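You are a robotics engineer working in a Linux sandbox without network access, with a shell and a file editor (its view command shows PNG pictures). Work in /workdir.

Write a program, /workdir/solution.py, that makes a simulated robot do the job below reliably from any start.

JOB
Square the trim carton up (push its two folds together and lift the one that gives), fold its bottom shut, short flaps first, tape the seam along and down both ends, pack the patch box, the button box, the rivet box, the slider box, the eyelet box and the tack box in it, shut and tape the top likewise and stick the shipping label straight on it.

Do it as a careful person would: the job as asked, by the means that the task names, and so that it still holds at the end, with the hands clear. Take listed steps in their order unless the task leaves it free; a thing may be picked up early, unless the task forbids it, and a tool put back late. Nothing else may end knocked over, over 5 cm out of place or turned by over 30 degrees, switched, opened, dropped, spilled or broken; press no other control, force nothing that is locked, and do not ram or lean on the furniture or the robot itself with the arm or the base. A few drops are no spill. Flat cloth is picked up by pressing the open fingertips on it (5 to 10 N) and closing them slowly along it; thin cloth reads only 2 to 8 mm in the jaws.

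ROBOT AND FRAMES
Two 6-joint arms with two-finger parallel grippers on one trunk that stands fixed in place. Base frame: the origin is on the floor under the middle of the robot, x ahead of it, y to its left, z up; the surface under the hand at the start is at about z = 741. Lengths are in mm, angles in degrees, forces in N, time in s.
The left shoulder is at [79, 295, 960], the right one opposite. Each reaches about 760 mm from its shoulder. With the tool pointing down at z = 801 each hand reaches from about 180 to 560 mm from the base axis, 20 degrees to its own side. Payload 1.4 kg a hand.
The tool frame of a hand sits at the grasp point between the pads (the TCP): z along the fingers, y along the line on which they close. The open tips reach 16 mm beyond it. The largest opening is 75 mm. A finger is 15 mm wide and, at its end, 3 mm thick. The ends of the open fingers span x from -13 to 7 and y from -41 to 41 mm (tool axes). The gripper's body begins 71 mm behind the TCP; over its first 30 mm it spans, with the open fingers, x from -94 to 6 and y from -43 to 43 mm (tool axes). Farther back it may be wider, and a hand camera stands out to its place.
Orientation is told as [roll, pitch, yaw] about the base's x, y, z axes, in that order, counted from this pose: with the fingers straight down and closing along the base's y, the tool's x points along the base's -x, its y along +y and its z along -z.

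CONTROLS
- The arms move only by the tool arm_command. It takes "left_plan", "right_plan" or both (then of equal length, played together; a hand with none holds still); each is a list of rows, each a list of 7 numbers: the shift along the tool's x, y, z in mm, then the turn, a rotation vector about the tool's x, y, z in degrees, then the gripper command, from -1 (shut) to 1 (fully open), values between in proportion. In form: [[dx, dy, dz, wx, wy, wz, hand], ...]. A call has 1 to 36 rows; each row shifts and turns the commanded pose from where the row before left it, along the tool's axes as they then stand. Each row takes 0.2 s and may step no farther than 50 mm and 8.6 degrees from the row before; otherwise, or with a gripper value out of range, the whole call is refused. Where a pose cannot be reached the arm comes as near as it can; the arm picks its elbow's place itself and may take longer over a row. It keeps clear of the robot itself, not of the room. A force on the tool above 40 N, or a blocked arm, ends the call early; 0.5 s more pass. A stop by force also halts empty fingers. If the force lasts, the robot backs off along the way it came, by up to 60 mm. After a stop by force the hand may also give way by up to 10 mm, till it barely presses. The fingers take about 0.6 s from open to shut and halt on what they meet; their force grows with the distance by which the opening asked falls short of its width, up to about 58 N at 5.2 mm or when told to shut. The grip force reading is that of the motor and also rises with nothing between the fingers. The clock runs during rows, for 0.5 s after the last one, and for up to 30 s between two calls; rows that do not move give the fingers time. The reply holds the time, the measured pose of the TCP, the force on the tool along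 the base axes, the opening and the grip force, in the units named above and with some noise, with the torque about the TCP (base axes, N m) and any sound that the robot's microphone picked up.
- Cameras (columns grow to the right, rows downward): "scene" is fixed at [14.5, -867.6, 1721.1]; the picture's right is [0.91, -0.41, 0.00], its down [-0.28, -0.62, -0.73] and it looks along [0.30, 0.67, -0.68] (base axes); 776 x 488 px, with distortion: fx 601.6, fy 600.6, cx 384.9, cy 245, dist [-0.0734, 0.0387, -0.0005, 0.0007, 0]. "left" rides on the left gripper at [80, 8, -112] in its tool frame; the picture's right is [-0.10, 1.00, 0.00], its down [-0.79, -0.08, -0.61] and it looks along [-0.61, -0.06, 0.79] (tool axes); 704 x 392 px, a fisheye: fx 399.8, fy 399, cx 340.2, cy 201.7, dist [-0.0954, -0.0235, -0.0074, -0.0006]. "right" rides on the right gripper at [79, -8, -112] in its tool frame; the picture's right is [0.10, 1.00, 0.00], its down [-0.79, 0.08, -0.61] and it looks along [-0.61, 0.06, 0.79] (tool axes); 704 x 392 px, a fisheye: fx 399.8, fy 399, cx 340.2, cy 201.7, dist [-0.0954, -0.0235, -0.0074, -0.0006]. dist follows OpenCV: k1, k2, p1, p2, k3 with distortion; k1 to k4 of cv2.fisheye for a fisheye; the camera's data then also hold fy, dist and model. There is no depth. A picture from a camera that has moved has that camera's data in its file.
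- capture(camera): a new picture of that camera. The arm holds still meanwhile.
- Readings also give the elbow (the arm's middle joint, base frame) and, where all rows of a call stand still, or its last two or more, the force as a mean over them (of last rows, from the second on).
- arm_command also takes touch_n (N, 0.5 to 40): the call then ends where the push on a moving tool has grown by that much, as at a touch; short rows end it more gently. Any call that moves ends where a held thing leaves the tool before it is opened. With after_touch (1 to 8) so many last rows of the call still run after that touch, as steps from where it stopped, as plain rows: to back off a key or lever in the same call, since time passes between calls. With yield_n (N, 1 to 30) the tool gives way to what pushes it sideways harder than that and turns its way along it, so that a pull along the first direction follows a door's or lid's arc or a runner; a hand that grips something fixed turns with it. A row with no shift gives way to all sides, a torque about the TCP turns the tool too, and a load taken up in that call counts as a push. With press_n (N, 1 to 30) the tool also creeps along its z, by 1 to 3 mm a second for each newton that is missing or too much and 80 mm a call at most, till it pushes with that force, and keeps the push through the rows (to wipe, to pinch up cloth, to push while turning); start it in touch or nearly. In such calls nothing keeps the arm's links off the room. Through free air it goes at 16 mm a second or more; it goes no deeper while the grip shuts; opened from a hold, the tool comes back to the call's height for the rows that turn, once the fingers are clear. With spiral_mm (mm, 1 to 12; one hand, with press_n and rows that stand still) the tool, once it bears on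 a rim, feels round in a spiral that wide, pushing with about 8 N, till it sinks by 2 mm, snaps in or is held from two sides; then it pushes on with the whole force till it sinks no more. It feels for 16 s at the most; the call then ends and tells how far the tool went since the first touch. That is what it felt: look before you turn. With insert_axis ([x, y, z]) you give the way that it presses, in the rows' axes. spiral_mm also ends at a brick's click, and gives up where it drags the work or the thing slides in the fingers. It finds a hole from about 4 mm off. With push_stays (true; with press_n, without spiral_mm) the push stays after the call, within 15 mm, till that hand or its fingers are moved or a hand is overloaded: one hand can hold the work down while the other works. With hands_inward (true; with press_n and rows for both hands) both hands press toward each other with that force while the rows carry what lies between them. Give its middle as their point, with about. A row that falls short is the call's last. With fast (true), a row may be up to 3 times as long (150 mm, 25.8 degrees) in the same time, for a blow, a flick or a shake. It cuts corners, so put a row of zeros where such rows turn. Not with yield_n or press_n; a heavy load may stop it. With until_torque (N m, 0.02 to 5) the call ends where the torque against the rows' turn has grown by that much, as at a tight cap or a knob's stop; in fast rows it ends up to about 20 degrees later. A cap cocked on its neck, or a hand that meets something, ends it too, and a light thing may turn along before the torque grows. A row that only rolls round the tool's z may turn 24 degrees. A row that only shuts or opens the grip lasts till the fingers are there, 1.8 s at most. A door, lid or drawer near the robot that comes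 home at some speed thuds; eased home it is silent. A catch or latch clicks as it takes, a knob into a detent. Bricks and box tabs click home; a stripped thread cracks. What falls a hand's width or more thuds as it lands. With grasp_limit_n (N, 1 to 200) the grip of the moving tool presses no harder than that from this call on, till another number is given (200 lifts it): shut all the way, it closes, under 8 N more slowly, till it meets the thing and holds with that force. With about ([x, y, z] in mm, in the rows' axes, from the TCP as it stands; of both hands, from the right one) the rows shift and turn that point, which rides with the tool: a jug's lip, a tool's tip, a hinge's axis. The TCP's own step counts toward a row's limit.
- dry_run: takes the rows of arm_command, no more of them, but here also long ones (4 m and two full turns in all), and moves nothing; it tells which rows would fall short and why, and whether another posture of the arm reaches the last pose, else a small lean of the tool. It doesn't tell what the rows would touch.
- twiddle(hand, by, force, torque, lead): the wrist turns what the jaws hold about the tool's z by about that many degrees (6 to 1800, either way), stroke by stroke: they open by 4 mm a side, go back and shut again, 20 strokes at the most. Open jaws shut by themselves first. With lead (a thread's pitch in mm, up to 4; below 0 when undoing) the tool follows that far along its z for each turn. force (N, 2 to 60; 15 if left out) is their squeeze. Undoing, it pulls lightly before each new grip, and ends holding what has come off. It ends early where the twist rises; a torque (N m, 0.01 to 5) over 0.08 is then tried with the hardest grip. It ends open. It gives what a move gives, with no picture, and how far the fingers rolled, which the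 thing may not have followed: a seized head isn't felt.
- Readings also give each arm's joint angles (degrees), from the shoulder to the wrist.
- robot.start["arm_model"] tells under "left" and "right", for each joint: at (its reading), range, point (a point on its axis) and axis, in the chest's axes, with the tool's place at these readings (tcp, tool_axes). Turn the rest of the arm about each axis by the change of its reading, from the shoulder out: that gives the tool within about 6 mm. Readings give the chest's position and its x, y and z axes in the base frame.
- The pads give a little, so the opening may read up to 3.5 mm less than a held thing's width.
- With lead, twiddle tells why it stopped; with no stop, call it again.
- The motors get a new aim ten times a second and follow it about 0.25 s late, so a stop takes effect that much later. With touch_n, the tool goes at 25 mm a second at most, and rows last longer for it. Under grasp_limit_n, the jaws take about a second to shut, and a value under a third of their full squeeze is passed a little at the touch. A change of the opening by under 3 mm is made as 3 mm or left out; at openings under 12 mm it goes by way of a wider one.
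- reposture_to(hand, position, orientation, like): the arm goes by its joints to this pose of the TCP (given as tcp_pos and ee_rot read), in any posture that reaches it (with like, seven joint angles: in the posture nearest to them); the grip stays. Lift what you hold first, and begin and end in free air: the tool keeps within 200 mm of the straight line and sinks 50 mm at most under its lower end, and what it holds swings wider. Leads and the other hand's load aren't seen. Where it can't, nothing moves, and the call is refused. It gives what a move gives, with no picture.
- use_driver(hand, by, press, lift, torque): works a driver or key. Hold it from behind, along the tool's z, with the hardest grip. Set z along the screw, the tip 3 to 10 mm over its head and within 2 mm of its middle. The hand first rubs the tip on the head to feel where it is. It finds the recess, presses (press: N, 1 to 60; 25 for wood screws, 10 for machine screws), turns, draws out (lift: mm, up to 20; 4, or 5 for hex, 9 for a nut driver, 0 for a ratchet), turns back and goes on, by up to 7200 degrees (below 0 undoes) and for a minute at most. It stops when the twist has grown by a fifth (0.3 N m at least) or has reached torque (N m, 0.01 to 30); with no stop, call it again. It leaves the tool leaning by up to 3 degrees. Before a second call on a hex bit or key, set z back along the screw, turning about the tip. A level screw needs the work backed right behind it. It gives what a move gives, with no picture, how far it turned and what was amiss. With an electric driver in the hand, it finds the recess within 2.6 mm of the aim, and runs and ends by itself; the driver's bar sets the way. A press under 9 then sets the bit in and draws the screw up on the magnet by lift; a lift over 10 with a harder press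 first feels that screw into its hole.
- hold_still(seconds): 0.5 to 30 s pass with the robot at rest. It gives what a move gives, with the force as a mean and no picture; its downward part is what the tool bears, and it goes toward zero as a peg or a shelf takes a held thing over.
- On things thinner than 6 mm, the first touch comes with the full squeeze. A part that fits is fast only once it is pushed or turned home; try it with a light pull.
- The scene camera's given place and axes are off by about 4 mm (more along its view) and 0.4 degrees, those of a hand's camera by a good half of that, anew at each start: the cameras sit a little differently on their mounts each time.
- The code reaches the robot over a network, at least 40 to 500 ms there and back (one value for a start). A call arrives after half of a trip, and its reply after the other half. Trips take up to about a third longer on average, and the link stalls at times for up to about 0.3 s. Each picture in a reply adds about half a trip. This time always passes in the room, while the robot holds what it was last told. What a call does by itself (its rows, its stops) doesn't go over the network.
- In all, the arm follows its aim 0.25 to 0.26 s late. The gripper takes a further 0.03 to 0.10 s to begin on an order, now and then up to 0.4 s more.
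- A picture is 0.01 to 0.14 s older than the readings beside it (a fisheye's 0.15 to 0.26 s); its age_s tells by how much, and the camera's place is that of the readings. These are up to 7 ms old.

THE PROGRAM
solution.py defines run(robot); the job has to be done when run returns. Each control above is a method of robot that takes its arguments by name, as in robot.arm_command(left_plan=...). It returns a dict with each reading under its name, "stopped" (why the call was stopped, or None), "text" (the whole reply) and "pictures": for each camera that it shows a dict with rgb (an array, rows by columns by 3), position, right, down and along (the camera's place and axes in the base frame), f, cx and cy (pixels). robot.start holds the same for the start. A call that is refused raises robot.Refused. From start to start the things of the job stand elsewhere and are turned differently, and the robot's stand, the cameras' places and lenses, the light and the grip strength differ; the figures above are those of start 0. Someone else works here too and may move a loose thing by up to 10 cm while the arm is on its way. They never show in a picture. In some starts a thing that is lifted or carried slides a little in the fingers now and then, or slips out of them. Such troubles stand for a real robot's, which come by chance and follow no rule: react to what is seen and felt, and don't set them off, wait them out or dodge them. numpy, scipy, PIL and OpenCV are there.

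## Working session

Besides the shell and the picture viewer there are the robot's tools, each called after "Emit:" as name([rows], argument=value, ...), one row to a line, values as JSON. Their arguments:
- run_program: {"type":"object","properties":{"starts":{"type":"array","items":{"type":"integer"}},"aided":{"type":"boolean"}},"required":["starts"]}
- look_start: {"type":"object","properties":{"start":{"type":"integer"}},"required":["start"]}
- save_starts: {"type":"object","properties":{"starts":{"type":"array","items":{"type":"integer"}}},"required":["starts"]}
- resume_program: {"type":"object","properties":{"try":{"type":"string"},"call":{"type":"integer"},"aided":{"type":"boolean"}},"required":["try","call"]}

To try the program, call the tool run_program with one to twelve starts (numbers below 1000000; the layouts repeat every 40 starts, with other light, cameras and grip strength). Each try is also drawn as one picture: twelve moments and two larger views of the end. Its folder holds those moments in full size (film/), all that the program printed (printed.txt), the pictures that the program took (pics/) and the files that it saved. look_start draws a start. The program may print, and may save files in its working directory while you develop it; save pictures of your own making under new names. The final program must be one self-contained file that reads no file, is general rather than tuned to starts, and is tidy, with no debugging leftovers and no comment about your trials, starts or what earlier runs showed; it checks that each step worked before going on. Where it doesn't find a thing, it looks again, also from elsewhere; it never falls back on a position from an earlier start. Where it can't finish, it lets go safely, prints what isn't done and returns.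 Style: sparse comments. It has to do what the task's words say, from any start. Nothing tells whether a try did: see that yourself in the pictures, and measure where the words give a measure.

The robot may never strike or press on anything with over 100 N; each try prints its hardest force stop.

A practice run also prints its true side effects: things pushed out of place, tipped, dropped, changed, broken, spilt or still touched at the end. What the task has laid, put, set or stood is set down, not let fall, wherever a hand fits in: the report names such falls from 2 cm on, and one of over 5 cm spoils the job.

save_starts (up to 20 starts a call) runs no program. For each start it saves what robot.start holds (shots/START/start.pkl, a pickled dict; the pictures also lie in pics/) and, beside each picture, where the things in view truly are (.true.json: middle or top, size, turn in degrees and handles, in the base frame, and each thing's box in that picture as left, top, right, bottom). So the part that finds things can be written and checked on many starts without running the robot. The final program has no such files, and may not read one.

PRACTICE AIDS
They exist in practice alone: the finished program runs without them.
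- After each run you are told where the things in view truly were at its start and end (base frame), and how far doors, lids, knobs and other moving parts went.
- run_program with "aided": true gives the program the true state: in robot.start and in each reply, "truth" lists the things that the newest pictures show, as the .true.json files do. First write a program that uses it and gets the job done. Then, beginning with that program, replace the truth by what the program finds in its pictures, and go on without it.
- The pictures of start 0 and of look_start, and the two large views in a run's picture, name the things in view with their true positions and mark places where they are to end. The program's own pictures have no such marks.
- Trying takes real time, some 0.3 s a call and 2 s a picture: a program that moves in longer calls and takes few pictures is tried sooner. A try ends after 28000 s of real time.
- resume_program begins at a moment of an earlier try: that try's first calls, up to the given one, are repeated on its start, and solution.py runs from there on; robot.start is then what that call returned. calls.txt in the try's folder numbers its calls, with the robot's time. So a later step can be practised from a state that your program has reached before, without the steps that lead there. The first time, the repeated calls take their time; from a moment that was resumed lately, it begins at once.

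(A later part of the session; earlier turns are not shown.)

```bash
cd /workdir && cat devlib.py mk.py t1.py t2.py lg.sh vw.py tmp/ed.py; ls runs | tail -8; nproc; free -g
```

```text
# ======== dev only
import json, pickle, base64, traceback, time as _time
np.set_printoptions(suppress=True, linewidth=200, precision=1)
_LOG = open("log.txt", "w")
_print = print
def print(*a):
    _print(*a, file=_LOG, flush=True)
def I(v):
    return ",".join("%d" % round(x) for x in np.ravel(v))
KNOWN = ("taken","stopped","text","pictures","truth","time_s","chest position","chest axes")
REC = None
def freeze(job):
    a = job.arms
    d = {k: (type(v).__name__, dict(vars(v))) if type(v).__name__ in ("Carton", "Table") else ("", v) for k, v in vars(job).items() if k != "arms"}
    return base64.b64encode(pickle.dumps((d, a.error, a.weight, a.load, a.room, a.slack))).decode()
def thaw(job, text):
    a = job.arms; fixed = {k: a.room[k] for k in ("fixed", "table")}
    d, a.error, a.weight, a.load, a.room, a.slack = pickle.loads(base64.b64decode(text)); a.room.update(fixed)
    for k, (cls, v) in d.items():
        if cls: o = object.__new__(globals()[cls]); o.__dict__.update(v); v = o
        setattr(job, k, v)
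class Rec:
    def __init__(self, r):
        global REC; REC = self
        self._r, self.n, self.job = r, RESUME["n"] if RESUME else 0, None
        self.start, self.Refused = r.start, r.Refused
        self.mock = hasattr(type(r), "mock"); self.heard = []
        self.f = open("state.txt", "w"); self.cur = {t["name"]: t for t in r.start.get("truth", [])}; self.truth = dict(self.cur)
        if RESUME: self.start.update({k: v for k, v in RESUME["last"].items() if k not in r.start})
        self.start.setdefault("arm_model", MODEL); self.start.setdefault("chest position", [0, 0, 960])
    def write(self, out={}, stopped=(), step=None):
        a = self.job.arms
        cmd = {s: [a.sent[s][0].tolist(), a.sent[s][1].tolist()] for s in SIDES}
        for s in stopped: cmd[s] = [out[s + "_tcp_pos"], rpy(*out[s + "_ee_rot"]).tolist()]
        last = {k: v for k, v in {**a.last, **out}.items() if k.startswith(SIDES) or k == "time_s"}
        if not self.mock: self.f.write(json.dumps({"n": self.n, "step": step, "cmd": cmd, "grip": a.grip, "last": last, "job": freeze(self.job)}) + "\n"); self.f.flush()
    def __getattr__(self, name):
        def call(**kw):
            out = getattr(self._r, name)(**kw); self.n += 1
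            if name == "capture": self.cur = {t["name"]: t for t in out.get("truth", [])}; self.truth.update(self.cur)
            if out.get("stopped"): print("  STOP #%d" % self.n, out["stopped"][:150])
            for k in out:
                if k not in KNOWN and not k.startswith("stop") and not k.startswith(SIDES) and out[k] != "rip": print("  KEY #%d" % self.n, k, str(out[k])[:200])
            self.write(out, [s for s in SIDES if out.get("stopped") and s + "_plan" in kw])
            return out
        return call
def mkjob(robot):
    r = Rec(robot); job = r.job = Job(r); a = job.arms
    if r.mock: robot.a, robot.rec = a, r
    if RESUME:
        a.sent = {s: (np.array(v[0]), np.array(v[1])) for s, v in RESUME["cmd"].items()}; a.grip = RESUME["grip"]
        if "job" in RESUME: thaw(job, RESUME["job"])
        else: a.error, a.weight, a.load, _ = pickle.loads(base64.b64decode(RESUME["mem"]))["_arms"]
        a.correct(a.error)
    return job
def play(job, first, last=99):
    for k, (what, step) in enumerate(steps(job)):
        if first <= k <= last:
            t = _time.time()
            try: step()
            except Exception as e:
                if REC.mock: raise
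                print("FAILED #%d" % REC.n, repr(e), ">".join("%s:%d" % (f.name, f.lineno) for f in traceback.extract_tb(e.__traceback__)[1:])); job.arms.picture("scene"); return False
            REC.write(step=k)
            print("== %d %s: call %d, t=%.0f (real %.0f)" % (k, what, REC.n, job.arms.last["time_s"], _time.time() - t))
    return True
_picture = Arms.picture
def picture(self, camera):
    cam = _picture(self, camera); cam.truth, cam.n = dict(REC.cur), REC.n; return cam
Arms.picture = picture
def keep(kind, views, *args):
    if REC.mock: return
    vs = [{**vars(v), "rgb": cv2.imencode(".png", v.rgb)[1]} for v in views]
    args = [("Carton", vars(x)) if isinstance(x, Carton) else x for x in args]
    pickle.dump((kind, [{k: x for k, x in v.items() if k in ("rgb","p","R","f","c","k","fish","h","w","side","joints","mount","robot","truth","n")} for v in vs], args), open("see_%03d_%s.pkl" % (REC.n, kind), "wb"))
def seen(views):
    return {n: t for v in views for n, t in v.truth.items()}
def note(text, job=None, *frame, roller=None, cams=(), clamp=None):
    if job and not REC.mock:
        a = job.arms; C = job.carton
        if frame:
            pivot, right = frame
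            for s in SIDES: pt = TIP if s == "left" else Squaring.PUSHER; P = a.point(s, pt) - pivot; F = a.force(s, pt); text += " | %s u%d h%d F %d,%d" % (s[0], P @ right, P[2], F @ right, F[2])
        if clamp:
            for s in SIDES: text += " | %s %s F %s" % (s[0], I(a.point(s, TIP)), I(a.force(s, TIP)))
        if roller is not None:
            text += " at %s F %s w %.1f" % (I((a.point("right", roller) - C.top()) @ C.R), I(a.force("right", roller) @ C.R), a.width("right"))
        for c in cams: keep("note", [a.picture(c)], text, C, job.gun_held)
        if SPY and not cams: a.picture("scene")
        if cams or SPY:
            K = true_carton(REC.cur, C); text += "  >" + (show(K) if K else "?")
            if text.startswith("packed"): text += "".join("\n     %s %s %s" % (n, I((V(*t["centre"]) - K.centre) @ K.R), t["tilt"]) for n, t in REC.cur.items() if n in BOXES and n not in job.boxes and K)
    print("#%d" % REC.n, text)
SPY = False
def true_carton(T, like):
    """The true carton, labelled as near as possible to the carton 'like'."""
    names = ("front", "left", "back", "right")
    g = [v["now"] if "back" not in k else 180 - v["now"] for k, v in T.items() if k.endswith("wall") and k.startswith("trim")]
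    g = g[0] if g else 90
    d = V(-cos(g), sin(g), 0) * 86.5
    L = {"front": -d, "back": d, "left": V(-121.5, 0, 0), "right": V(121.5, 0, 0)}
    d = V(cos(g), sin(g), 0) * 86.5; L["front"], L["back"] = -d, d
    A, B, W = [], [], []
    for n, t in T.items():
        k = n.split()
        if n == "trim carton": A.append(L["front"]); B.append(t["centre"])
        elif n.startswith("trim carton") and k[-1] == "wall": A.append(L[k[2]]); B.append(t["centre"])
        elif n.startswith("trim carton") and k[-1] == "flap":
            A.append(L[k[2]] + EZ * (50.5 if k[2] in ("front", "back") else 47) * (1 if k[3] == "top" else -1)); B.append(t["pivot"])
    if len(A) < 3: return None
    A, B = np.array(A, float), np.array(B, float)
    best = None
    for sx in (1, -1):
        A2 = A * V(sx, 1, 1)
        r, e = Rot.align_vectors(B - B.mean(0), A2 - A2.mean(0))
        if best is None or e < best[0] - 1 or (sx == HAND and e < best[0] + 1): best = (e, r.as_matrix(), A2, sx)
    e, R, A2, sx = best
    c = B.mean(0) - R @ A2.mean(0)
    S = max((np.diag(s) for s in ((1, 1, 1), (-1, -1, 1), (1, -1, -1), (-1, 1, -1))), key=lambda S: np.trace(like.R.T @ R @ S))
    g = g if sx == 1 else 180 - g
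    out = Carton(c, R @ S, g if S[2, 2] > 0 else 180 - g, like.flaps)
    for i, o in enumerate((-EY, EX, EY, -EX)):
        o = S @ o
        nm = "front" if o[1] < -.5 else "back" if o[1] > .5 else "right" if o[0] * sx > 0 else "left"
        for k, top in ((i, S[2, 2] > 0), (i + 4, S[2, 2] < 0)):
            t = T.get("trim carton %s %s flap" % (nm, "top" if top else "bottom"))
            if t: out.flaps[k] = t["now"]
    out.err = e
    return out
HAND = 1
def show(C):
    return "C %s yaw %.0f up %s sh %.0f fl %s|%s" % (I(C.centre), C.yaw, I(C.R[2] * 100), C.shear, I(C.flaps[:4]), I(C.flaps[4:]))

def level(C):
    up = np.argmax(np.abs(C.R[2])); axis = np.cross(C.R[:, up] * np.sign(C.R[2, up]), EZ)
    R = from_rotvec(np.degrees(axis)) @ C.R
    return Carton(C.centre, R, C.shear, C.flaps)
LAYOUT = dict(edge=[560,677,569,472,425,655,533,518,504,598,562,554,457,612,497,432,482,500,587,475], foot=[685,660,730,680,660,770,690,690,630,640,700,585,675,745,615,665,640,680,655,655],
  label=[(613,-339),(567,-272),(538,-352),(643,-463),(528,-514),(582,-309),(523,-462),(516,-414),(450,-415),(571,-299),(529,-416),(449,-405),(498,-456),(558,-303),(450,-465),(540,-513),(483,-465),(671,-459),(516,-362),(580,-399)])
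class TrueTable:
    def __init__(self, views):
        T = seen(views); keep("survey", views)
        k = int(np.argmin(np.linalg.norm(V(*LAYOUT["label"]) - T["shipping label"]["centre"][:2], axis=1)))
        self.edge = LAYOUT["edge"][k] - 12
        self.leaflet = [block((LAYOUT["foot"][k] + 100 + 28 * i, self.edge - 590, TABLE + 40 + 80 * i), (100, 220, 40)) for i in range(3)]
    def holds(self, P): return bool(P[:, 1].max() < self.edge and P[:, 0].min() > 235 and P[:, 1].min() > self.edge - 1330)
def true_fit_carton(views, guess):
    keep("carton", views, guess)
    C = guess if REC.mock else true_carton(seen(views), guess)
    if C is None: print("   carton not seen"); return guess
    if not REC.mock: print("   #%d" % REC.n, show(C), " off", I(C.centre - guess.centre), "%.0f" % (C.yaw - guess.yaw))
    return level(C)
def true_find_flat_carton(views):
    T = seen(views); t = T.get("trim carton") or {"centre": [415, -97, 743], "yaw": -113}; R = lying(t["yaw"] + 90)
    C = Carton((0, 0, 0), R, 2).rested(V(*t["centre"]) - R[:, 0] * SHORT, R)
    return C if REC.mock else level(true_carton(T, C))
def true_find_label(views):
    t = seen(views)["shipping label"]; return V(*t["centre"]), rz(wrap(t["yaw"] + 90, 180) + 180)
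def true_find_gun(views, guess=None):
    T = seen(views); t = T.get("red tape gun")
    if t is None and guess: print("   gun not seen"); return guess
    if t is None: t = {"yaw": -5, "handles": [[T["shipping label"]["centre"][0] * 0.6 + 70, max(-670, T["shipping label"]["centre"][1] - 200), 769]]}
    G = rz(t["yaw"]); out = V(*t["handles"][0]) + G @ V(65, 0, 0), G
    if not REC.mock: print("   gun", I(out[0]), t["yaw"], t.get("tilt"), guess and I(out[0] - guess[0]))
    return out
def true_fit_gun(views, guess):
    keep("gun", views, guess); return guess if REC.mock else true_find_gun(views, guess)
def true_find_box(views, name):
    t = seen(views).get(name)
    if len(views) == 1: keep("search", views, name); print("   search", name, t and (t["centre"], t["tilt"]))
    return t and box_at(name, *t["centre"][:2], t["yaw"])
def true_fit_box(views, name, guess):
    keep("box", views, name, guess); t = seen(views).get(name)
    if REC.mock or not t: return guess
    yaw = heading(guess[1][:, 0]); out = box_at(name, *t["centre"][:2], yaw + wrap(t["yaw"] - yaw, 180))
    print("   %s off %s %.0f tilt %s" % (name, I(out[0] - guess[0]), wrap(t["yaw"] - yaw, 180), t["tilt"])); return out
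if STUBS:
    Table = TrueTable; Table.__name__ = "Table"
    for _n in "fit_carton find_flat_carton find_label find_gun fit_gun find_box fit_box".split(): globals()[_n] = globals()["true_" + _n]
MODEL = {'left': {'at': [14.68, 11.43, 0.0, 97.04, 71.39, 90.0, 14.83], 'range': [[-148.0, 173.0], [-88.0, 118.0], [0.0, 0.0], [2.0, 175.0], [-88.0, 88.0], [2.0, 178.0], [-118.0, 118.0]], 'point': [[60.0, 300.0, -40.9], [79.3, 294.9, 0.0], [79.3, 294.9, 0.0], [130.0, 281.6, 258.8], [373.1, 217.9, 238.0], [411.5, 207.9, 164.1], [373.4, 217.9, 128.7]], 'axis': [[0.0, 0.0, -1.0], [0.2535, 0.9673, 0.0], [0.0, 0.0, 0.0], [0.2535, 0.9673, 0.0], [0.2535, 0.9673, 0.0], [0.9673, -0.2535, 0.0024], [-0.0023, 0.0007, 1.0]], 'slides': [False, False, False, False, False, False, False], 'tcp': [329.7, 217.7, -2.4], 'tool_axes': [[-1.0, -0.0025, -0.0023], [-0.0025, 1.0, -0.0007], [0.0023, -0.0007, -1.0]]}, 'right': {'at': [44.82, 18.21, 0.0, 88.3, 73.09, 90.15, 44.75], 'range': [[-148.0, 173.0], [-88.0, 118.0], [0.0, 0.0], [2.0, 175.0], [-88.0, 88.0], [2.0, 178.0], [-118.0, 118.0]], 'point': [[60.0, -300.0, -40.9], [74.2, -285.9, 0.0], [74.2, -285.9, 0.0], [132.7, -227.7, 250.8], [311.4, -50.2, 238.7], [339.8, -22.0, 165.0], [312.0, -49.7, 129.4]], 'axis': [[0.0, 0.0, 1.0], [-0.7049, 0.7093, 0.0], [0.0, 0.0, 0.0], [-0.7049, 0.7093, 0.0], [-0.7049, 0.7093, 0.0], [-0.7093, -0.7049, -0.0071], [0.0069, 0.0031, -1.0]], 'slides': [False, False, False, False, False, False, False], 'tcp': [268.9, -49.3, -1.9], 'tool_axes': [[-1.0, -0.0012, -0.0069], [-0.0012, 1.0, 0.0031], [0.0069, 0.0031, -1.0]]}}
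CAL = {7: {'left': [-0.17, -0.04, -0.04, 3.93, -2.53, 6.23, 18.86, 10.68, -0.77, -0.96, -2.91, -1.42, -0.02, -0.05, 0.01], 'right': [0.37, -0.13, 0.49, -2.89, 1.5, 2.14, -4.93, 2.52, 8.0, 0.22, -0.99, -1.1, -0.01, 0.21, 0.02]}, 0: {'left': [0.39, -0.18, 0.08, 1.65, 0.78, -1.22, 10.36, -0.88, 0.05, 1.8, 1.4, 0.62, 0.08, -0.03, -0.0], 'right': [-0.25, -0.31, 0.45, 2.87, -0.54, -3.35, 16.4, 1.17, 1.84, 3.49, -2.03, -3.09, 0.21, -0.13, 0.01]}, 3: {'left': [0.01, -0.2, 0.03, 1.8, -0.18, 1.53, 10.63, 1.57, 1.6, -0.51, -1.45, 3.03, 0.01, 0.17, 0.01], 'right': [0.01, 0.33, 0.35, 0.39, -0.08, 1.91, 8.74, -2.2, 8.93, 1.74, 0.23, -3.52, 0.07, 0.12, -0.01]}, 12: {'left': [-0.34, -0.18, -0.38, -5.17, -1.56, -2.31, -21.37, 1.66, 3.42, -0.27, 0.84, -2.52, 0.08, 0.22, -0.02], 'right': [0.46, -0.71, 1.07, 4.68, 1.31, 0.37, 25.62, 2.5, 4.3, -1.1, 0.17, 1.53, 0.07, -0.43, -0.0]}}
"""mk.py test.py [try call]: builds solution.py and runs it on the mock."""
import sys, json, os, glob, traceback, time
R = None
if len(sys.argv) > 2:
    d = glob.glob("/workdir/runs/%s*" % sys.argv[2])[0]
    key = ("step", int(sys.argv[3][1:])) if sys.argv[3][0] == "s" else ("n", int(sys.argv[3]))
    R = [x for x in map(json.loads, open(d + "/state.txt")) if x.get(key[0]) == key[1]][-1]
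    R.pop("truth", None); print("resume", d.split("/")[-1], R["n"]); os.environ.setdefault("S", str(int(d.split("start")[-1]) % 20))
src = "".join(open(f).read() for f in sorted(glob.glob("/workdir/src/*.py"))) + "\nRESUME = %r\nSTUBS = %r\n" % (R, not os.environ.get("SEE")) + open("devlib.py").read() + open(sys.argv[1]).read()
if not os.environ.get("DRY"): open("solution.py", "w").write(src)
if os.environ.get("NOMOCK"): compile(src, "s", "exec"); sys.exit()
os.makedirs("tmp/mock%s" % os.environ.get("S", ""), exist_ok=True); os.chdir("tmp/mock%s" % os.environ.get("S", ""))
open("built.py", "w").write(src)
M = {}
exec(compile(src, os.getcwd() + "/built.py", "exec"), M)
M["fit_errors"] = lambda kin, views: {s: M["np"].zeros(15) for s in M["SIDES"]}
if os.environ.get("SEE"): exec("Table = TrueTable\nfor _n in 'fit_carton find_flat_carton find_label find_gun fit_gun find_box fit_box'.split(): globals()[_n] = globals()['true_' + _n]", M)
ZONE = []
_bend = M["Arms"].bend
def bend(self, s, pose, force, point):
    out = _bend(self, s, pose, force, point); q = self.solve(s, *out[:2])
    if q is None or self.kin[s].margin(q) < 1.1: M["print"]("! #%d %s bent to a limit" % (M["REC"].n + 1, s))
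    return pose
M["Arms"].bend = bend
import numpy as np, pickle
class Mock:
    mock = True
    class Refused(Exception): pass
    def __init__(s):
        d = pickle.load(open("/workdir/shots/%s/start.pkl" % os.environ.get("S", "7"), "rb"))
        s.start = d; s.t = 0; s.held = {}
        s.kin = {h: M["Kin"](d["arm_model"][h], np.array(d["chest position"])) for h in M["SIDES"]}
        if R: d.update(R["last"])
        s.P = {h: (np.array(d[h + "_tcp_pos"], float), M["rpy"](*d[h + "_ee_rot"])) for h in M["SIDES"]}
        if R and R["cmd"]: s.P = {h: tuple(map(np.array, v)) for h, v in R["cmd"].items()}
        s.q = {h: s.kin[h].ik(*s.P[h], np.array(d[h + "_joint angles"])[M["Kin"].J])[0] for h in M["SIDES"]}
        s.m = dict(s.q)
        s.w = {h: d[h + "_grip_width"] for h in M["SIDES"]}
        d.update(s.reply())
    def reply(s):
        d = {"stopped": None, "time_s": s.t, "text": ""}
        for h in M["SIDES"]:
            p, Rm = s.kin[h].chain(s.m[h])[:2]
            d.update({h + "_tcp_pos": p.tolist(), h + "_ee_rot": M["to_rpy"](Rm).tolist(), h + "_force": [0,0,0], h + "_finger_force": 0, h + "_torque": [0,0,0], h + "_grip_width": s.w[h], h + "_joint angles": np.insert(s.q[h], 2, 0).tolist()})
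        return d
    def arm_command(s, left_plan=None, right_plan=None, **kw):
        plans = {h: r for h, r in (("left", left_plan), ("right", right_plan)) if r}
        low = {}; a = s.a
        def note(k, v, lim):
            if v < lim: low[k] = min(low.get(k, 99), round(v))
        for i in range(len(left_plan or right_plan)):
            for h, rows in plans.items():
                r = rows[i]
                assert np.linalg.norm(r[:3]) <= 50 and np.linalg.norm(r[3:6]) <= 8.6, r
                p, Rm = s.P[h]
                s.P[h] = p + Rm @ r[:3], Rm @ M["from_rotvec"](r[3:6]); s.w[h] = max(round(37.5 * (r[6] + 1)), s.held.get(h, 0))
                if r[6] > -1: s.held[h] = 0
                elif "grasp_limit_n" in kw:
                    near = [b for b in s.rec.job.boxes.values() if np.linalg.norm(b[0] - p) < 35]
                    s.held[h] = 2 * near[0][2][np.abs(Rm[:, 1] @ near[0][1]).argmax()] if near else 21.8 if h == "right" else 2.5
                s.q[h] = s.kin[h].ik(*s.P[h], s.q[h])[0]
                s.m[h] = np.clip(s.m[h], s.q[h] - M["SLACK"], s.q[h] + M["SLACK"])
                note(h[0] + ":joint", s.kin[h].margin(s.q[h]), 5)
            B = {h: a.spheres(h, a.true(h, s.m[h]) + a.droop(h, s.q[h])) for h in M["SIDES"]}
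            def lab(h, k):
                n = len(B[h][0]); nl = len(a.load[h]); nf = n - 15 - nl - 17
                return "finger" if k < nf else "body" if k < nf + 12 else "wrist" if k < nf + 14 else "cam" if k < nf + 17 else "load" if k < n - 15 else "arm"
            for h in plans:
                P, r = B[h]
                ZONE.extend((s.rec.n, *x[:2], t) for x, t in zip(P[:-2], r) if x[2] - t < 790)
                for g, boxes in a.room.items():
                    for j, (c, Rb, half) in enumerate(boxes):
                        d = np.linalg.norm(np.maximum(np.abs((P[:-2] - c) @ Rb) - half, 0), axis=1) - r[:-2]
                        for k in np.where(d < 8)[0]:
                            if (lab(h, k) not in ("finger", "load") or g != "carton" or d[k] < -9 and lab(h, k) == "load") and (lab(h, k), g) not in (("load", "table"), ("finger", "table")): note("%s:%s-%s%d" % (h[0], lab(h, k), g, j), d[k], 8)
                note(h[0] + ":self", (M["cdist"](P[:-13], P[-6:]) - r[:-13, None] - r[-6:]).min(), 15)
            d = M["cdist"](B["left"][0], B["right"][0]) - B["left"][1][:, None] - B["right"][1]
            i, j = np.unravel_index(d.argmin(), d.shape); note(lab("left", i) + "/" + lab("right", j), d.min(), 20)
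        if low: M["print"]("!", "#%d" % (s.rec.n + 1), " ".join("%s=%d" % kv for kv in low.items()))
        s.t += 0.2 * len(left_plan or right_plan) + 0.8
        return s.reply()
    def hold_still(s, seconds): return s.reply()
    def capture(s, camera): return {"pictures": s.start["pictures"], "truth": [t for c in ("scene", "left", "right") for t in json.load(open("/workdir/shots/%s/pics/000_%s.true.json" % (os.environ.get("S", "7"), c)))["things"]]}
t0 = time.time()
try:
    m = Mock(); M["run"](m); print("mock ok, %.0f s (cpu %.0f)" % (m.t, time.time() - t0))
except Exception:
    print("after call", m.rec.n, "".join(l for l in traceback.format_exc().splitlines(True)[-19:] if "^^" not in l and "~~" not in l).replace(os.getcwd(), ""))
np.save("zone.npy", np.array(ZONE))
print("".join(l for l in open("log.txt") if l.startswith(("!", "==")) or os.environ.get("V")))
def run(robot):
    play(mkjob(robot), 0)
def run(robot):
    global SPY
    job = mkjob(robot)
    if not play(job, 0, 1): return
    SPY = True
    if not play(job, 2, 2): return
    SPY = False
    play(job, 3)
#!/bin/bash
# lg.sh run start from-regex [to-regex]
sed -n "/$3/,/${4:-zzzz}/p" /workdir/runs/$1_start$2/log.txt | sed 's/ fl 0,0,0,0|0,0,0,0//' | cut -c1-${W:-150}
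"""vw.py run cols scale [x0,y0,x1,y1 crop for scene] [indices]: montage of the run's pictures"""
import sys,glob,cv2,numpy as np
d=glob.glob('/workdir/runs/%03d_*'%int(sys.argv[1].split(':')[0]))
d=[x for x in d if ':' not in sys.argv[1] or x.endswith('start'+sys.argv[1].split(':')[1])][0]
cols,sc=int(sys.argv[2]),float(sys.argv[3])
fs=sorted(glob.glob(d+'/pics/*.png'),key=lambda f:int(f.split('/')[-1].split('_')[0]))
crop=eval(sys.argv[4]) if len(sys.argv)>4 else None
if len(sys.argv)>5:
    sel=sys.argv[5]
    fs=[f for f in fs if sel in f] if sel.isalpha() else [fs[i] for i in eval('['+sel+']')]
ims=[]
for f in fs:
    i=cv2.imread(f); s=sc
    if crop and 'scene' in f: i=i[crop[1]:crop[3],crop[0]:crop[2]]
    elif crop: s=sc*(crop[2]-crop[0])/i.shape[1]
    i=cv2.resize((255*(i/255.)**.75).astype(np.uint8),None,fx=s,fy=s,interpolation=cv2.INTER_CUBIC if s>1 else cv2.INTER_AREA)
    cv2.putText(i,f.split('/')[-1][:-4],(4,14),0,0.45,(0,255,255),1); ims.append(i)
h=max(i.shape[0] for i in ims); w=max(i.shape[1] for i in ims)
ims=[np.pad(i,((0,h-i.shape[0]+2),(0,w-i.shape[1]+2),(0,0))) for i in ims]
while len(ims)%cols: ims.append(ims[0]*0)
cv2.imwrite('/workdir/tmp/m.png',np.vstack([np.hstack(ims[k:k+cols]) for k in range(0,len(ims),cols)]))
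def sub(f,a,b):
    f='/workdir/'+f; s=open(f).read(); assert s.count(a)==1,(f,a,s.count(a)); open(f,'w').write(s.replace(a,b))
def between(f,a,z,b):
    """replace from the start of a up to (not including) z"""
    f='/workdir/'+f; s=open(f).read(); assert s.count(a)==1,(f,a,s.count(a)); i=s.index(a); j=s.index(z,i+1) if z else len(s); open(f,'w').write(s[:i]+b+s[j:])
057_start3
057_start5
058_start0
058_start1
058_start18
058_start3
058_start5
058_start7
2
               total        used        free      shared  buff/cache   available
Mem:               3           0           3           0           0           3
Swap:              0           0           0
```

```bash
cd /workdir && for s in 0 5; do echo "--- 057 $s"; W=170 ./lg.sh 057 $s "== 1" "== 2"; done; echo "--- 058 0";  W=170 ./lg.sh 058 0 "== 1" "== 2"; echo "--- 058 5";  W=170 ./lg.sh 058 5 "== 1" "== 2"
```

```text
--- 057 0
--- 057 5
== 1 make room for the carton: call 70, t=124 (real 85)
#73 both 0 | l u-265 h0 F 0,-2 | r u192 h0 F 0,0  >C 374,-79,749 yaw 0 up -1,-100,-1 sh 2
#75 both 3 | l u-267 h0 F 12,-11 | r u155 h0 F -1,0  >C 373,-66,749 yaw 0 up -1,-100,-1 sh 2
#77 both 8 | l u-265 h0 F 14,-10 | r u144 h65 F -3,1  >C 372,-56,782 yaw -0 up -17,-99,-1 sh 2
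#79 both 12 | l u-266 h0 F 18,-9 | r u143 h68 F -7,0  >C 373,-56,783 yaw -0 up -17,-99,-1 sh 2
#81 both 15 | l u-267 h0 F 21,-9 | r u144 h68 F -10,0  >C 373,-56,784 yaw -0 up -18,-98,-1 sh 2
#83 both 18 | l u-268 h0 F 24,-9 | r u145 h69 F -13,0  >C 373,-56,784 yaw -0 up -18,-98,-1 sh 2
#85 both 21 | l u-269 h0 F 26,-9 | r u145 h70 F -16,0  >C 372,-56,785 yaw -0 up -18,-98,-1 sh 2
#87 both 24 | l u-270 h0 F 29,-9 | r u146 h71 F -19,0  >C 372,-56,785 yaw -0 up -18,-98,-1 sh 2
#89 both 27 | l u-270 h0 F 31,-9 | r u147 h73 F -22,0  >C 372,-56,786 yaw -0 up -19,-98,-1 sh 2
  STOP #90 stopped in row 3 (left hand): the force on the tool passed its limit at 40 N (the readings are from after the stop); the commanded pose is now the mea
  KEY #90 stops so far 1, the hardest at 40 N
  KEY #90 stopped in row 3 (left hand) the force on the tool passed its limit at 40 N (the readings are from after the stop); the commanded pose is now the measured one
#91 both 30 | l u-244 h0 F 0,0 | r u126 h77 F 0,0  >C 364,-60,798 yaw 1 up -1,-100,1 sh 37 fl 0,0,0,0|0,0,1,0
  KEY #92 stops so far 1, the hardest at 40 N
#93 both 14 | l u-244 h0 F 9,-3 | r u102 h84 F -2,-5  >C 364,-50,811 yaw 1 up 0,-100,0 sh 51
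  KEY #94 stops so far 1, the hardest at 40 N
#95 both 10 | l u-242 h0 F 6,-3 | r u86 h104 F 0,0  >C 366,-39,821 yaw 2 up -1,-100,-1 sh 60 fl 0,0,0,0|0,0,1,0
  KEY #96 stops so far 1, the hardest at 40 N
#97 both 7 | l u-242 h0 F 3,-3 | r u64 h130 F 0,-1  >C 365,-24,833 yaw 2 up -5,-100,-2 sh 69 fl 0,0,0,0|0,0,1,0
  KEY #98 stops so far 1, the hardest at 40 N
#99 both 6 | l u-241 h0 F 2,-3 | r u29 h150 F 0,-3  >C 365,-2,841 yaw 2 up -8,-100,-1 sh 82 fl 0,0,0,0|0,0,1,0
  KEY #100 stops so far 1, the hardest at 40 N
#101 both 4 | l u-241 h0 F 1,-4 | r u-11 h161 F 0,-4  >C 364,21,844 yaw 1 up -11,-99,-1 sh 95 fl 0,0,0,0|0,0,1,0
  KEY #102 stops so far 1, the hardest at 40 N
#103 both 4 | l u-241 h0 F 0,-4 | r u-46 h158 F 0,-3  >C 362,40,840 yaw 1 up -12,-99,-1 sh 108 fl 0,0,0,0|0,0,1,0
  KEY #104 stops so far 1, the hardest at 40 N
#105 both 3 | l u-241 h0 F 0,-4 | r u-67 h151 F 0,-3  >C 357,48,831 yaw -1 up -9,-100,-4 sh 117 fl 0,0,0,0|0,2,1,0
  KEY #106 stops so far 1, the hardest at 40 N
  KEY #107 stops so far 1, the hardest at 40 N
#108 over | l u-358 h53 F 0,0 | r u-123 h104 F 0,-5  >C 356,129,820 yaw -3 up 0,-100,0 sh 119 fl 0,0,0,0|0,1,0,0
  KEY #109 stops so far 1, the hardest at 40 N
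  KEY #110 stops so far 1, the hardest at 40 N
  KEY #111 stops so far 1, the hardest at 40 N
   #113 C 352,52,819 yaw -4 up 0,-100,0 sh 60  off -21,46,-11 -4
== 2 square the carton up: call 113, t=179 (real 94)
--- 058 0
== 1 make room for the carton: call 108, t=179 (real 114)
#111 both 0 | l u-267 h0 F 1,-2 | r u193 h1 F 0,-1  >C 410,-102,749 yaw 2 up 0,-100,-2 sh 2
#113 both 3 | l u-266 h-1 F 9,-8 | r u162 h0 F -1,0  >C 409,-97,748 yaw 2 up 0,-100,0 sh 2
#115 both 8 | l u-260 h-1 F 11,-5 | r u150 h50 F -3,3  >C 406,-85,768 yaw 1 up -9,-100,0 sh 2
#117 both 12 | l u-262 h-1 F 15,-5 | r u151 h54 F -7,1  >C 405,-85,770 yaw 1 up -10,-99,0 sh 2
#119 both 15 | l u-263 h0 F 17,-4 | r u151 h56 F -10,0  >C 405,-84,771 yaw 1 up -10,-100,0 sh 3
#121 both 18 | l u-264 h-1 F 20,-4 | r u146 h58 F -12,0  >C 405,-81,773 yaw 1 up 1,-100,0 sh 19
#123 both 21 | l u-265 h0 F 23,-4 | r u146 h61 F -15,-1  >C 405,-81,774 yaw 1 up 0,-100,0 sh 20
#125 both 24 | l u-266 h0 F 25,-4 | r u146 h64 F -18,-2  >C 405,-80,775 yaw 1 up 1,-100,0 sh 21
#127 both 27 | l u-267 h0 F 28,-4 | r u146 h68 F -21,-4  >C 405,-80,778 yaw 1 up 1,-100,0 sh 23
#129 both 30 | l u-268 h0 F 30,-4 | r u145 h73 F -24,-6  >C 405,-79,780 yaw 1 up 1,-100,0 sh 24
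#131 both 33 | l u-269 h0 F 33,-4 | r u144 h77 F -27,-7  >C 405,-78,782 yaw 1 up 1,-100,0 sh 26
#133 both 36 | l u-271 h0 F 36,-4 | r u138 h89 F -30,-12  >C 405,-74,788 yaw 1 up 1,-100,0 sh 30
#133 did not give
#135 both 8 | l u-260 h-1 F 11,-5 | r u138 h77 F -8,-3  >C 406,-78,782 yaw 1 up 0,-100,0 sh 26
#137 both 8 | l u-260 h-1 F 10,-6 | r u123 h102 F -9,-2  >C 406,-70,795 yaw 1 up 1,-100,0 sh 36
#139 both 6 | l u-259 h-1 F 9,-6 | r u94 h132 F -8,-6  >C 406,-55,811 yaw 1 up 1,-100,0 sh 50
#141 both 4 | l u-259 h-1 F 8,-6 | r u56 h156 F -8,-9  >C 405,-36,822 yaw 1 up 0,-100,0 sh 66
#143 both 4 | l u-259 h-1 F 7,-6 | r u1 h170 F -5,-11  >C 405,-9,830 yaw 1 up 1,-100,0 sh 85
#145 both 3 | l u-259 h-1 F 7,-6 | r u-41 h170 F -1,-10  >C 405,12,830 yaw 1 up 1,-100,0 sh 100
#147 both 3 | l u-259 h-1 F 6,-6 | r u-67 h164 F 0,-9  >C 405,25,827 yaw 1 up 1,-100,0 sh 109
#149 alone | l u-355 h63 F 0,0 | r u-72 h162 F 1,-13  >C 403,26,824 yaw 2 up 0,-100,0 sh 110
#151 over | l u-355 h63 F 0,0 | r u-99 h123 F 0,-18  >C 401,21,804 yaw 2 up -1,-100,0 sh 135
   #156 C 405,-77,830 yaw 3 up 0,-100,0 sh 88  off -2,-61,0 1
== 2 square the carton up: call 156, t=227 (real 74)
--- 058 5
== 1 make room for the carton: call 70, t=121 (real 58)
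#73 both 0 | l u-264 h2 F 0,-2 | r u193 h0 F 0,-1  >C 394,-88,749 yaw -0 up -1,-100,-1 sh 2
#75 both 3 | l u-265 h0 F 9,-8 | r u161 h0 F 0,0  >C 393,-83,749 yaw -1 up -1,-100,-1 sh 2
#77 both 8 | l u-255 h0 F 9,-3 | r u155 h52 F -4,2  >C 393,-75,773 yaw -1 up -12,-99,-1 sh 2
#79 both 12 | l u-256 h0 F 12,-3 | r u155 h54 F -8,1  >C 392,-75,773 yaw -1 up -12,-99,-1 sh 2
#81 both 15 | l u-257 h0 F 15,-3 | r u156 h55 F -11,1  >C 392,-75,774 yaw -1 up -13,-99,-1 sh 2
#83 both 18 | l u-258 h0 F 17,-3 | r u156 h55 F -14,1  >C 391,-75,774 yaw -1 up -13,-99,-1 sh 2
#85 both 21 | l u-260 h0 F 20,-3 | r u157 h56 F -16,0  >C 391,-75,775 yaw -1 up -14,-99,-1 sh 2
#87 both 24 | l u-235 h3 F 13,1 | r u106 h75 F -10,-3  >C 384,-73,808 yaw -1 up 2,-100,0 sh 47
#89 both 8 | l u-236 h0 F 2,-1 | r u92 h91 F -1,-8  >C 388,-66,814 yaw 0 up -7,-100,0 sh 41 fl 0,0,1,0|0,0,0,0
#91 both 8 | l u-238 h0 F 2,-2 | r u77 h114 F -1,-6  >C 389,-57,825 yaw 0 up -12,-99,0 sh 45 fl 0,0,1,0|0,0,0,0
#93 both 6 | l u-239 h0 F 1,-2 | r u65 h138 F -4,-9  >C 389,-48,839 yaw 0 up -19,-98,0 sh 47 fl 0,0,1,0|0,0,0,0
#95 both 4 | l u-240 h-1 F 0,-3 | r u54 h160 F -7,-14  >C 390,-40,851 yaw -0 up -26,-97,0 sh 47 fl 0,0,1,0|0,0,0,0
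#97 both 4 | l u-240 h-1 F 0,-3 | r u46 h177 F -11,-21  >C 390,-33,860 yaw -0 up -31,-95,0 sh 48 fl 0,0,1,0|0,0,0,0
#99 both 3 | l u-240 h-1 F 0,-3 | r u39 h188 F -14,-27  >C 390,-27,866 yaw -0 up -35,-94,0 sh 48 fl 0,0,1,0|0,0,0,0
  STOP #100 stopped in row 3 (right hand): the force on the tool passed its limit at 42 N (the readings are from after the stop); the commanded pose is now the me
#101 both 3 | l u-241 h0 F 0,0 | r u29 h197 F 0,0  >C 388,-25,871 yaw -1 up -39,-92,-2 sh 45 fl 0,0,1,0|0,0,0,0
#103 alone | l u-394 h26 F 5,9 | r u-56 h144 F 1,-9  >C 403,89,857 yaw 1 up -23,-97,-2 sh 29 fl 0,0,1,0|0,0,0,0
#105 over | l u-432 h10 F 12,11 | r u-55 h95 F -3,-14  >C 408,111,825 yaw 1 up -33,-94,1 sh 2
   #110 C 401,52,749 yaw 3 up 0,-100,-1 sh 3  off 7,54,-80 3
== 2 square the carton up: call 110, t=172 (real 77)sed: can't read /workdir/runs/057_start0/log.txt: No such file or directory
```

```bash
cd /workdir && W=170 ./lg.sh 058 0 "== 2" "zzz" | head -90; cat h1.py | head -120
```

```text
== 2 square the carton up: call 156, t=227 (real 74)
#156 clamp [21. 19.] ((-1, 50), (-1, 55))
#159 carry | l 411,78,853 F -2,-7,3 | r 420,-176,865 F 4,12,-3
#160 carry | l 438,109,844 F -1,-8,1 | r 440,-146,840 F 1,10,-1
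   #164 C 437,-18,830 yaw 0 up 0,-100,0 sh 86  off 7,-3,-1 0
#164 clamp [11. 11.] ((-1, 65), (-1, 65))
#167 carry | l 398,111,918 F 0,-8,2 | r 408,-141,923 F -1,8,1
#168 carry | l 380,116,888 F 0,-10,-1 | r 386,-135,893 F -1,10,-2
   #172 C 376,-10,877 yaw 3 up 0,0,100 sh 85  off -4,0,1 3
== 3 stand it bottom up: call 172, t=268 (real 34)
#172 regrip at [ 354.7 -475.3  769. ] 45
   gun 378,-513,769 -6.0 0 0,0,0
#180 gun w 21.8
   gun 353,-479,769 45.0 0 -2,-4,0
== 4 get the tape gun ready: call 186, t=288 (real 18)
#188 fold 0 extra 0.0 0.8
#189 fold 15 extra 0.9 2.4
#190 fold 30 extra 2.5 2.1
#191 fold 45 extra 2.7 1.6
#192 fold 60 extra 3.7 2.4
#193 fold 75 extra 2.1 0.9
#194 fold 90 extra 0.0 0.7
#195 fold 105 extra 0.0 0.0
#196 fold 120 extra 0.0 0.0
#197 fold 135 extra 0.0 0.0
#198 fold 146 extra 0.0 0.0
   #202 C 373,-10,877 yaw 2 up 0,0,100 sh 88 fl -1,85,-1,84|0,0,0,0  off -3,0,0 -1
== 5 fold the short bottom flaps: call 202, t=312 (real 21)
   #212 C 402,-30,877 yaw 50 up 0,0,100 sh 88 fl -1,85,0,84|0,0,0,0  off -3,3,1 0
#214 fold 0 extra 0.8 0.3
#215 fold 7 extra 1.6 1.5
#216 fold 15 extra 3.4 2.4
#217 fold 22 extra 5.5 4.5
#218 fold 30 extra 6.7 6.9
#219 fold 37 extra 6.9 7.2
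#220 fold 45 extra 6.8 9.9
#221 fold 52 extra 5.8 8.8
#222 fold 60 extra 4.7 6.2
#223 fold 67 extra 1.9 3.0
#224 fold 75 extra 0.9 1.2
#225 fold 82 extra 1.5 1.5
#226 fold 90 extra 1.7 3.0
   #230 C 444,10,877 yaw 48 up 0,0,100 sh 89 fl 37,85,8,87|0,0,0,0  off 42,41,0 -2
== 6 fold the long bottom flaps: call 230, t=351 (real 38)
   gun 353,-479,769 45.0 0 0,0,0
#238 gun w 21.8
#243 over the seam at -138,1,25 F 0,1,1 w 21.8  >C 403,71,877 yaw 49 up 0,0,100 sh 90 fl 36,121,6,87|0,0,0,0
#245 roll (-155, -50, -3) at -153,2,-58 F 0,1,1 w 21.8
#246 roll (-138, -50, -3, 2) at -104,7,-55 F 0,2,2 w 21.8
#247 roll (-136, -50, -3, 5) at -54,20,-50 F 0,1,1 w 21.8
#248 roll (-136, -30, -3, 5, 1) at -53,3,-14 F 1,0,-1 w 21.8
#249 roll (-136, -12, -2, 5, 1) at -51,-1,7 F 1,0,-2 w 21.8
#250 roll (-136, -6, -1, 1.5, 1) at -103,-14,1 F 0,1,1 w 21.8
#251 roll (-135, 10, 1, 1, 0) at -116,-7,8 F 0,1,1 w 21.8
#252 roll (-122, 13, 3, 1, -2) at -99,11,-3 F 0,1,1 w 21.8
#253 roll (-110, 12, 4, 1, -7) at -73,41,-33 F 0,0,-1 w 21.8
#254 roll (-80, 12, 6, 1, -8) at -44,33,-39 F 0,0,-2 w 21.8
#255 roll (-45, 12, 7, 1, -9) at -20,29,-53 F 1,0,-1 w 21.8
#256 roll (-10, 12, 8, 1, -9) at -11,13,-56 F 2,0,-1 w 21.8
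#258 roll (30, 12, 15, 1, -7) at -46,22,-56 F 1,-2,-2 w 21.8
#259 roll (65, 12, 24, 1, -7) at -79,33,-55 F -1,-6,-10 w 21.8
#260 roll (95, 12, 33, 1, -6) at -102,43,-54 F -4,-11,-19 w 21.8
#261 roll (115, 12, 40, 1, -6) at -114,48,-51 F -7,-13,-23 w 21.8
FAILED #261 Failed('a pose is out of reach') tape:1151>roll:1133>gun:1129>bend:353
def stand(x, y, yaw, z=877, flaps=(0,)*8):
    m = rz(yaw) @ EY
    return Carton((x, y, z), np.column_stack([m, np.cross(EZ, m), EZ]), 90, flaps)
def hinge(C, i):
    w = (-C.R[:,1], C.R[:,0], C.R[:,1], -C.R[:,0])[i]
    w = unit(w*V(1,1,0))
    return C.centre + w*(SHORT, LONG)[i%2] + EZ*HINGE[i], w
def pusher(a, side, H, w, th, r, lean, gap, T, psi=None, gam=14, off=0, t=0):
    """inner fingertip on the flap at radius r"""
    h = np.cross(EZ, w); h *= -np.sign(h[0])
    f = -w*sin(lean) - EZ*cos(lean); y = -w*cos(lean) + EZ*sin(lean)
    R = axes(f*cos(gam) - h*sin(gam), h*cos(gam) + f*sin(gam))
    pt = V(7 if gam > 0 else -13, (gap/2+1)*np.sign(R[:,1]@y), 16)
    up, n = -w*sin(th) + EZ*cos(th), -w*cos(th) - EZ*sin(th)
    P = H + up*r - n*(1.75+off) + h*t
    psi = 90-th if psi is None else psi
    F = T/(r*sin(th+psi))*(-w*sin(psi) - EZ*cos(psi))
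    return a.bend(side, (P - R@pt, R, gap/37.5-1), F, pt), pt, P
def tipat(a, s, pt):
    p, R = a.pose(s); return p + R@pt
ROLLER = V(173,-36,0)
def gun_grip(a, gx=-35, s=-1):
    z = V(sin(a),0,-cos(a)); y = V(0,s,0)
    return V(gx,0,-6), np.column_stack([np.cross(y,z),y,z])
def gun_spheres(grip):
    S = [(x,0,0,15) for x in range(-125,0,24)] + [(61+30*cos(t),32+30*sin(t),z,22) for t in range(0,360,60) for z in (-9,9)] + [(169,-24,z,12) for z in (-17,0,17)] + [(125,-10,z,14) for z in (-16,16)]
    S = np.array(S,float); S[:,:3] = (S[:,:3]-grip[0])@grip[1]
    return S
def gunR(m, phi):
    gx = -EZ*cos(phi) - m*sin(phi); gy = -m*cos(phi) + EZ*sin(phi)
    return np.column_stack([gx, gy, np.cross(gx, gy)])
def gun_hand(grip, roller, m, phi):
    G = gunR(m, phi); return roller + G@(grip[0]-ROLLER), G@grip[1]
def straddle(a, C, d, gam, gap, F, up=0, n=0):
    m = C.R[:,0]; R = axes(-EZ*cos(gam) - m*sin(gam), m*cos(gam) - EZ*sin(gam))
    pt = V(7 if gam > 0 else -13, 0, 16)
    P = C.centre + m*d + EZ*(52.25+up) - C.R[:,1]*n
    return a.bend("left", (P - R@pt, R, gap/37.5-1), -EZ*F, pt), pt, P

def yaw_of(C): return math.degrees(math.atan2(-C.R[0,0], C.R[1,0]))
def nip(C, off=40, lean=40, r=62):
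    m = C.R[:,0]
    return C.centre + C.R[:,1]*86.5 + m*off + EZ*(50.5+r), axes(-EZ*cos(lean) - m*sin(lean), m)
def back(P, d, g=None): return (P[0] - P[1][:,2]*d, P[1]) + (() if g is None else (g,))
def turn_carton(a, C, x, y, yaw):
    a.jaws("left", 0.2)
    a.travel(left=back(nip(C), 75))
    a.go(left=nip(C), step=20); a.jaws("left", SHUT)
    c1 = V(x, y, C.centre[2]); y0 = yaw_of(C)
    way = [stand(*(C.centre+(c1-C.centre)*f)[:2], y0+(yaw-y0)*f, C.centre[2], C.flaps) for f in np.linspace(0,1,9)[1:]]
    a.room.pop("carton")
    a.go(left=[nip(c) for c in way], step=15)
    C = see(a, way[-1])
    a.jaws("left", 0.2); a.go(left=back(a.cmd["left"], 80))
    return see(a, C)
def gun_frame(t):
    G = rz(t["yaw"]); return V(*t["handles"][0]) + G@V(65,0,0), G
def on_gun(O, G, grip): return O + G@grip[0], G@grip[1]
def settle(a, s, pose, n=2, tol=1.5):
    for k in range(n):
        p, R = a.pose(s)
        if norm(pose[0]-p) < tol: break
        a.go(**{s: (a.cmd[s][0] + (pose[0]-p)*0.8, a.cmd[s][1])})
def take_gun(a, O, G, grip):
    P = on_gun(O, G, grip)
    a.jaws("right", 0.6)
    a.travel(right=back(P, 90)); a.go(right=P, step=15); settle(a, "right", P)
    print("take", rep(a,"right"), I(P[0]))
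    w = a.jaws("right", SHUT); a.room.pop("gun", None)
    a.load["right"] = gun_spheres(grip); a.weight["right"] = (4.4, (V(45,15,0)-grip[0])@grip[1])
    a.go(right=(P[0]+EZ*80, P[1]), step=15)
    print("lifted", rep(a,"right"))
def put_gun(a, O, G, grip):
    P = on_gun(O, G, grip)
    a.travel(right=(P[0]+EZ*70, P[1]), speed=0.7); a.go(right=(P[0]+EZ*3, P[1]), step=12)
    a.weight["right"] = (0, V(0,0,0)); a.go(right=P, rows=4)
    print("put", rep(a,"right"), I(P[0]))
    a.jaws("right", 0.6); a.load["right"] = np.zeros((0,4)); a.go(right=back(P, 90))
    a.room["gun"] = [block(O+G@V(29,18,0), (154,63,29), G)]
def gun_seen(a):
    a.picture("right"); t = a.robot.cur.get("red tape gun"); print("   gun", t and (t["centre"], t["yaw"], t["tilt"], t["handles"])); return t
def push_pair(a, C, ix, gam, plan, look=False):
    """plan rows: angle, radius, lean, gap"""
    HW = {s: hinge(C, ix[s]) for s in SIDES}
    f = {s: 1.0 for s in SIDES}
    for th, r, lean, gap in plan:
        tg = {s: pusher(a, s, *HW[s], th, r, lean, gap, f[s]*r*sin(min(th+4, 170)-th+90), psi=94-th, gam=gam[s]) for s in SIDES}
        a.go(step=10, **{s: tg[s][0] for s in SIDES})
        for s in SIDES:
            n = -HW[s][1]*cos(th) - EZ*sin(th)
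            f[s] = float(np.clip(0.25*f[s] + 0.75*(a.force(s, tg[s][1])@n), 0, 13))
        print("%d" % th, [(I(a.force(s,tg[s][1])), I(tipat(a,s,tg[s][1])-tg[s][2])) for s in SIDES])
        C.flaps[list(ix.values())] = th; expect(a, C)
        if look and round(th) % 30 == 0: see(a, C)
    return HW
class Taper:
    def __init__(s, a, C, grip):
        s.a, s.C, s.grip = a, C, grip
        s.m, s.n = unit(C.R[:,0]*V(1,1,0)), unit(C.R[:,1]*V(1,1,0))
        s.pt = (ROLLER - grip[0])@grip[1]; s.top = C.centre + EZ*52.25
        s.trim = a.robot.mem.get("trim", np.zeros(3))
    def loc(s, v): return V(v@s.m, v@s.n, v[2])
    def pose(s, d, h, phi, fm=0, fz=0):
        P = gun_hand(s.grip, s.top + s.m*d + EZ*h + s.trim, s.m, phi)
        return s.a.bend("right", P, s.m*fm + EZ*fz, s.pt)
    def at(s):
        p, R = s.a.pose("right"); G = R@s.grip[1].T
        return s.loc(p + R@s.pt - s.top), math.degrees(math.atan2(-G[:,0]@s.m, -G[2,0])), G[2,2]*57.3
    def to(s, d, h, phi, fm=0, fz=0, step=8, free=(1,)):
        s.a.go(right=s.pose(d, h, phi, fm, fz), step=step)
        x, f, roll = s.at(); e = V(d, 0, h) - x
        for k in free: s.trim = s.trim + (s.m, s.n, EZ)[k]*e[k]*0.6
        s.a.robot.mem["trim"] = s.trim
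        print("#%d"%s.a.robot.n, (d,h,phi), "at", I(x), "phi %.0f roll %.0f F" % (f, roll), I(s.loc(s.a.force("right", s.pt))), "w", s.a.width("right"), "L", I(s.loc(s.a.force("left", V(7,0,16)))))
def shot(a, C, *cams):
    for c in cams or ("scene",):
        C = see(a, C, c)
        for n, t in a.robot.cur.items():
            if "tape" in n and n != "red tape gun": print("   ", t)
    return C
```

```bash
cd /workdir && grep -l push_pair k*.py; for f in $(grep -l push_pair k*.py); do echo "## $f"; cat $f; done | head -80; cat h2.py | head -60; ls runs | head -70 | tr '\n' ' '
```

```text
BOXES = {"patch box": (68, 50, 36), "button box": (65, 45, 34), "rivet box": (60, 42, 30),
         "slider box": (60, 42, 30), "eyelet box": (55, 40, 28), "tack box": (55, 40, 28)}
SLOTS = {"patch box": (-12, 0, 14), "button box": (7, 0, 4), "rivet box": (-15, 36, 8),
         "slider box": (9, 34, 4), "tack box": (-16, 66, 5), "eyelet box": (10, 64, 4)}
PAD = V(-3, 0, 8)
PARK = V(-60, 10, 85, 60, 90, 0)
def box_at(name, x, y, yaw):
    size = V(*BOXES[name]); return block((x, y, TABLE + size[2]/2), size/2, rz(yaw))
def box_grip(box, axis, flip, lean, twist=0, off=0):
    centre, R, half = box
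    y = turn(R[:,2], twist) @ R[:,axis]*flip; x = np.cross(R[:,2], y)
    H = axes(-R[:,2]*cos(lean) - x*sin(lean), x)
    return centre + R[:,2]*(half[2] - 9) + x*off - H@PAD, H
def fits(a, s, poses):
    q = a.solve(s, *poses[0][:2]); score = 99
    if q is None: return -99
    for P in poses:
        q, miss = a.kin[s].ik(P[0], P[1], q)
        if miss > 1: return -99
        score = min(score, a.kin[s].margin(q), 3*a.clearance({OTHER[s]: PARK, s: q}, [s]))
    return score
def set_boxes(a, boxes, but=None):
    a.room["boxes"] = [b for n, b in boxes.items() if n != but]
def see_box(a, s, boxes, name):
    a.picture(s); t = a.robot.cur.get(name)
    if t and not a.robot.mock:
        old = boxes[name]; yaw0 = math.degrees(math.atan2(old[1][1,0], old[1][0,0]))
        boxes[name] = box_at(name, *t["centre"][:2], yaw0 + wrap(t["yaw"] - yaw0, 180))
        print("  see", name, t["centre"], t["yaw"], t["tilt"])
def pick(a, s, boxes, name, how):
    set_boxes(a, boxes); a.jaws(s, OPEN)
    a.travel(**{s: back(box_grip(boxes[name], *how), 85)})
    see_box(a, s, boxes, name); set_boxes(a, boxes, name)
    P = box_grip(boxes[name], *how)
    m1 = a.reach(s, back(P, 30), 3, 20); m2 = a.reach(s, P)
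    w = a.jaws(s, SHUT, grasp_limit_n=14); w = a.jaws(s, SHUT)
    print("pick", name, how, "miss", m1, m2, "w", w, a.last[s+"_finger_force"])
    p, R = a.pose(s); box = boxes.pop(name)
    held = R.T @ (box[0] - p) * V(1,0,1), R.T @ (rz(how[3] if len(how) > 3 else 0) @ box[1])
    a.load[s] = np.array([[*(held[0] + held[1] @ (box[2] - 14)*0 + held[1] @ ((box[2] - 14)*V(i,j,-1))), 16] for i in (1,-1) for j in (1,-1)])
    a.go(step=20, **{s: (a.cmd[s][0] + EZ*65, a.cmd[s][1])})
    print("   up w", a.width(s))
    return held
def holding(held, centre, R):
    H = R @ held[1].T; return centre - H @ held[0], H
def restage(a, boxes, name, keep):
    box = boxes[name]; set_boxes(a, boxes, name)
    others = [b[0] for n, b in boxes.items() if n != name]
    spots = sorted(((x, y) for x in range(320, 501, 30) for y in range(310, 491, 30)), key=lambda p: -min([norm(o[:2] - p) for o in others] + [105]) - norm(V(*p) - V(410, 380))/20)
    for s, places in (("left", spots[:8]), ("right", [(470, 200), (530, 130), (580, 60), (590, 0)])):
        ways = [(axis, flip, lean, twist) for twist in (0, 15, -15, 30, -30) for lean in (0, 15, 25, 35, 42) for axis in (1, 0) for flip in (1,-1) if axis or not twist]
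        for how in ways:
            P = box_grip(box, *how)
            if fits(a, s, [P, back(P, 85), (P[0] + EZ*65, P[1])]) < 8: continue
            for spot in places:
                best = (8, None)
                for yaw in range(0, 360, 15):
                    to = box_at(name, *spot, yaw); Q = box_grip(to, *how[:3])
                    sc = fits(a, s, [Q, back(Q, 70), (Q[0] + EZ*65, Q[1])])
                    if sc > best[0] and s == "left": sc = min(sc, pack_grip(a, to, name)[0])
002_start1 003_start0 004_start0 005_start0 006_start0 007_start0 008_start7 009_start7 010_start7 011_start15 011_start18 011_start7 012_start18 013_start18 014_start7 015_start7 016_start7 017_start7 018_start7 019_start7 020_start7 021_start7 022_start7 023_start7 024_start7 025_start7 026_start7 027_start7 028_start7 029_start7 030_start7 031_start7 032_start7 033_start7 034_start7 035_start7 036_start0 036_start12 036_start3 036_start7 037_start7 038_start7 039_start7 040_start7 041_start7 042_start7 043_start7 044_start7 045_start7 046_start7 047_start7 048_start7 049_start7 050_start7 051_start7 052_start7 053_start7 054_start7 055_start7 056_start0 056_start3 057_start1 057_start18 057_start2 057_start3 057_start5 058_start0 058_start1 058_start18 058_start3 
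```

```bash
cd /workdir && ls runs/058_start0/pics | tail -22 | tr '\n' ' '; python3 vw.py 58:0 3 0.7 "None" "-9,-8,-7,-6,-5,-2,-1"
```

```text
200_right.json 200_right.png 213_right.json 213_right.png 230_left.json 230_left.png 231_right.json 231_right.png 241_left.json 241_left.png 242_right.json 242_right.png 260_left.json 260_left.png 261_right.json 261_right.png 263_right.json 263_right.png 275_left.json 275_left.png 296_scene.json 296_scene.png 
```

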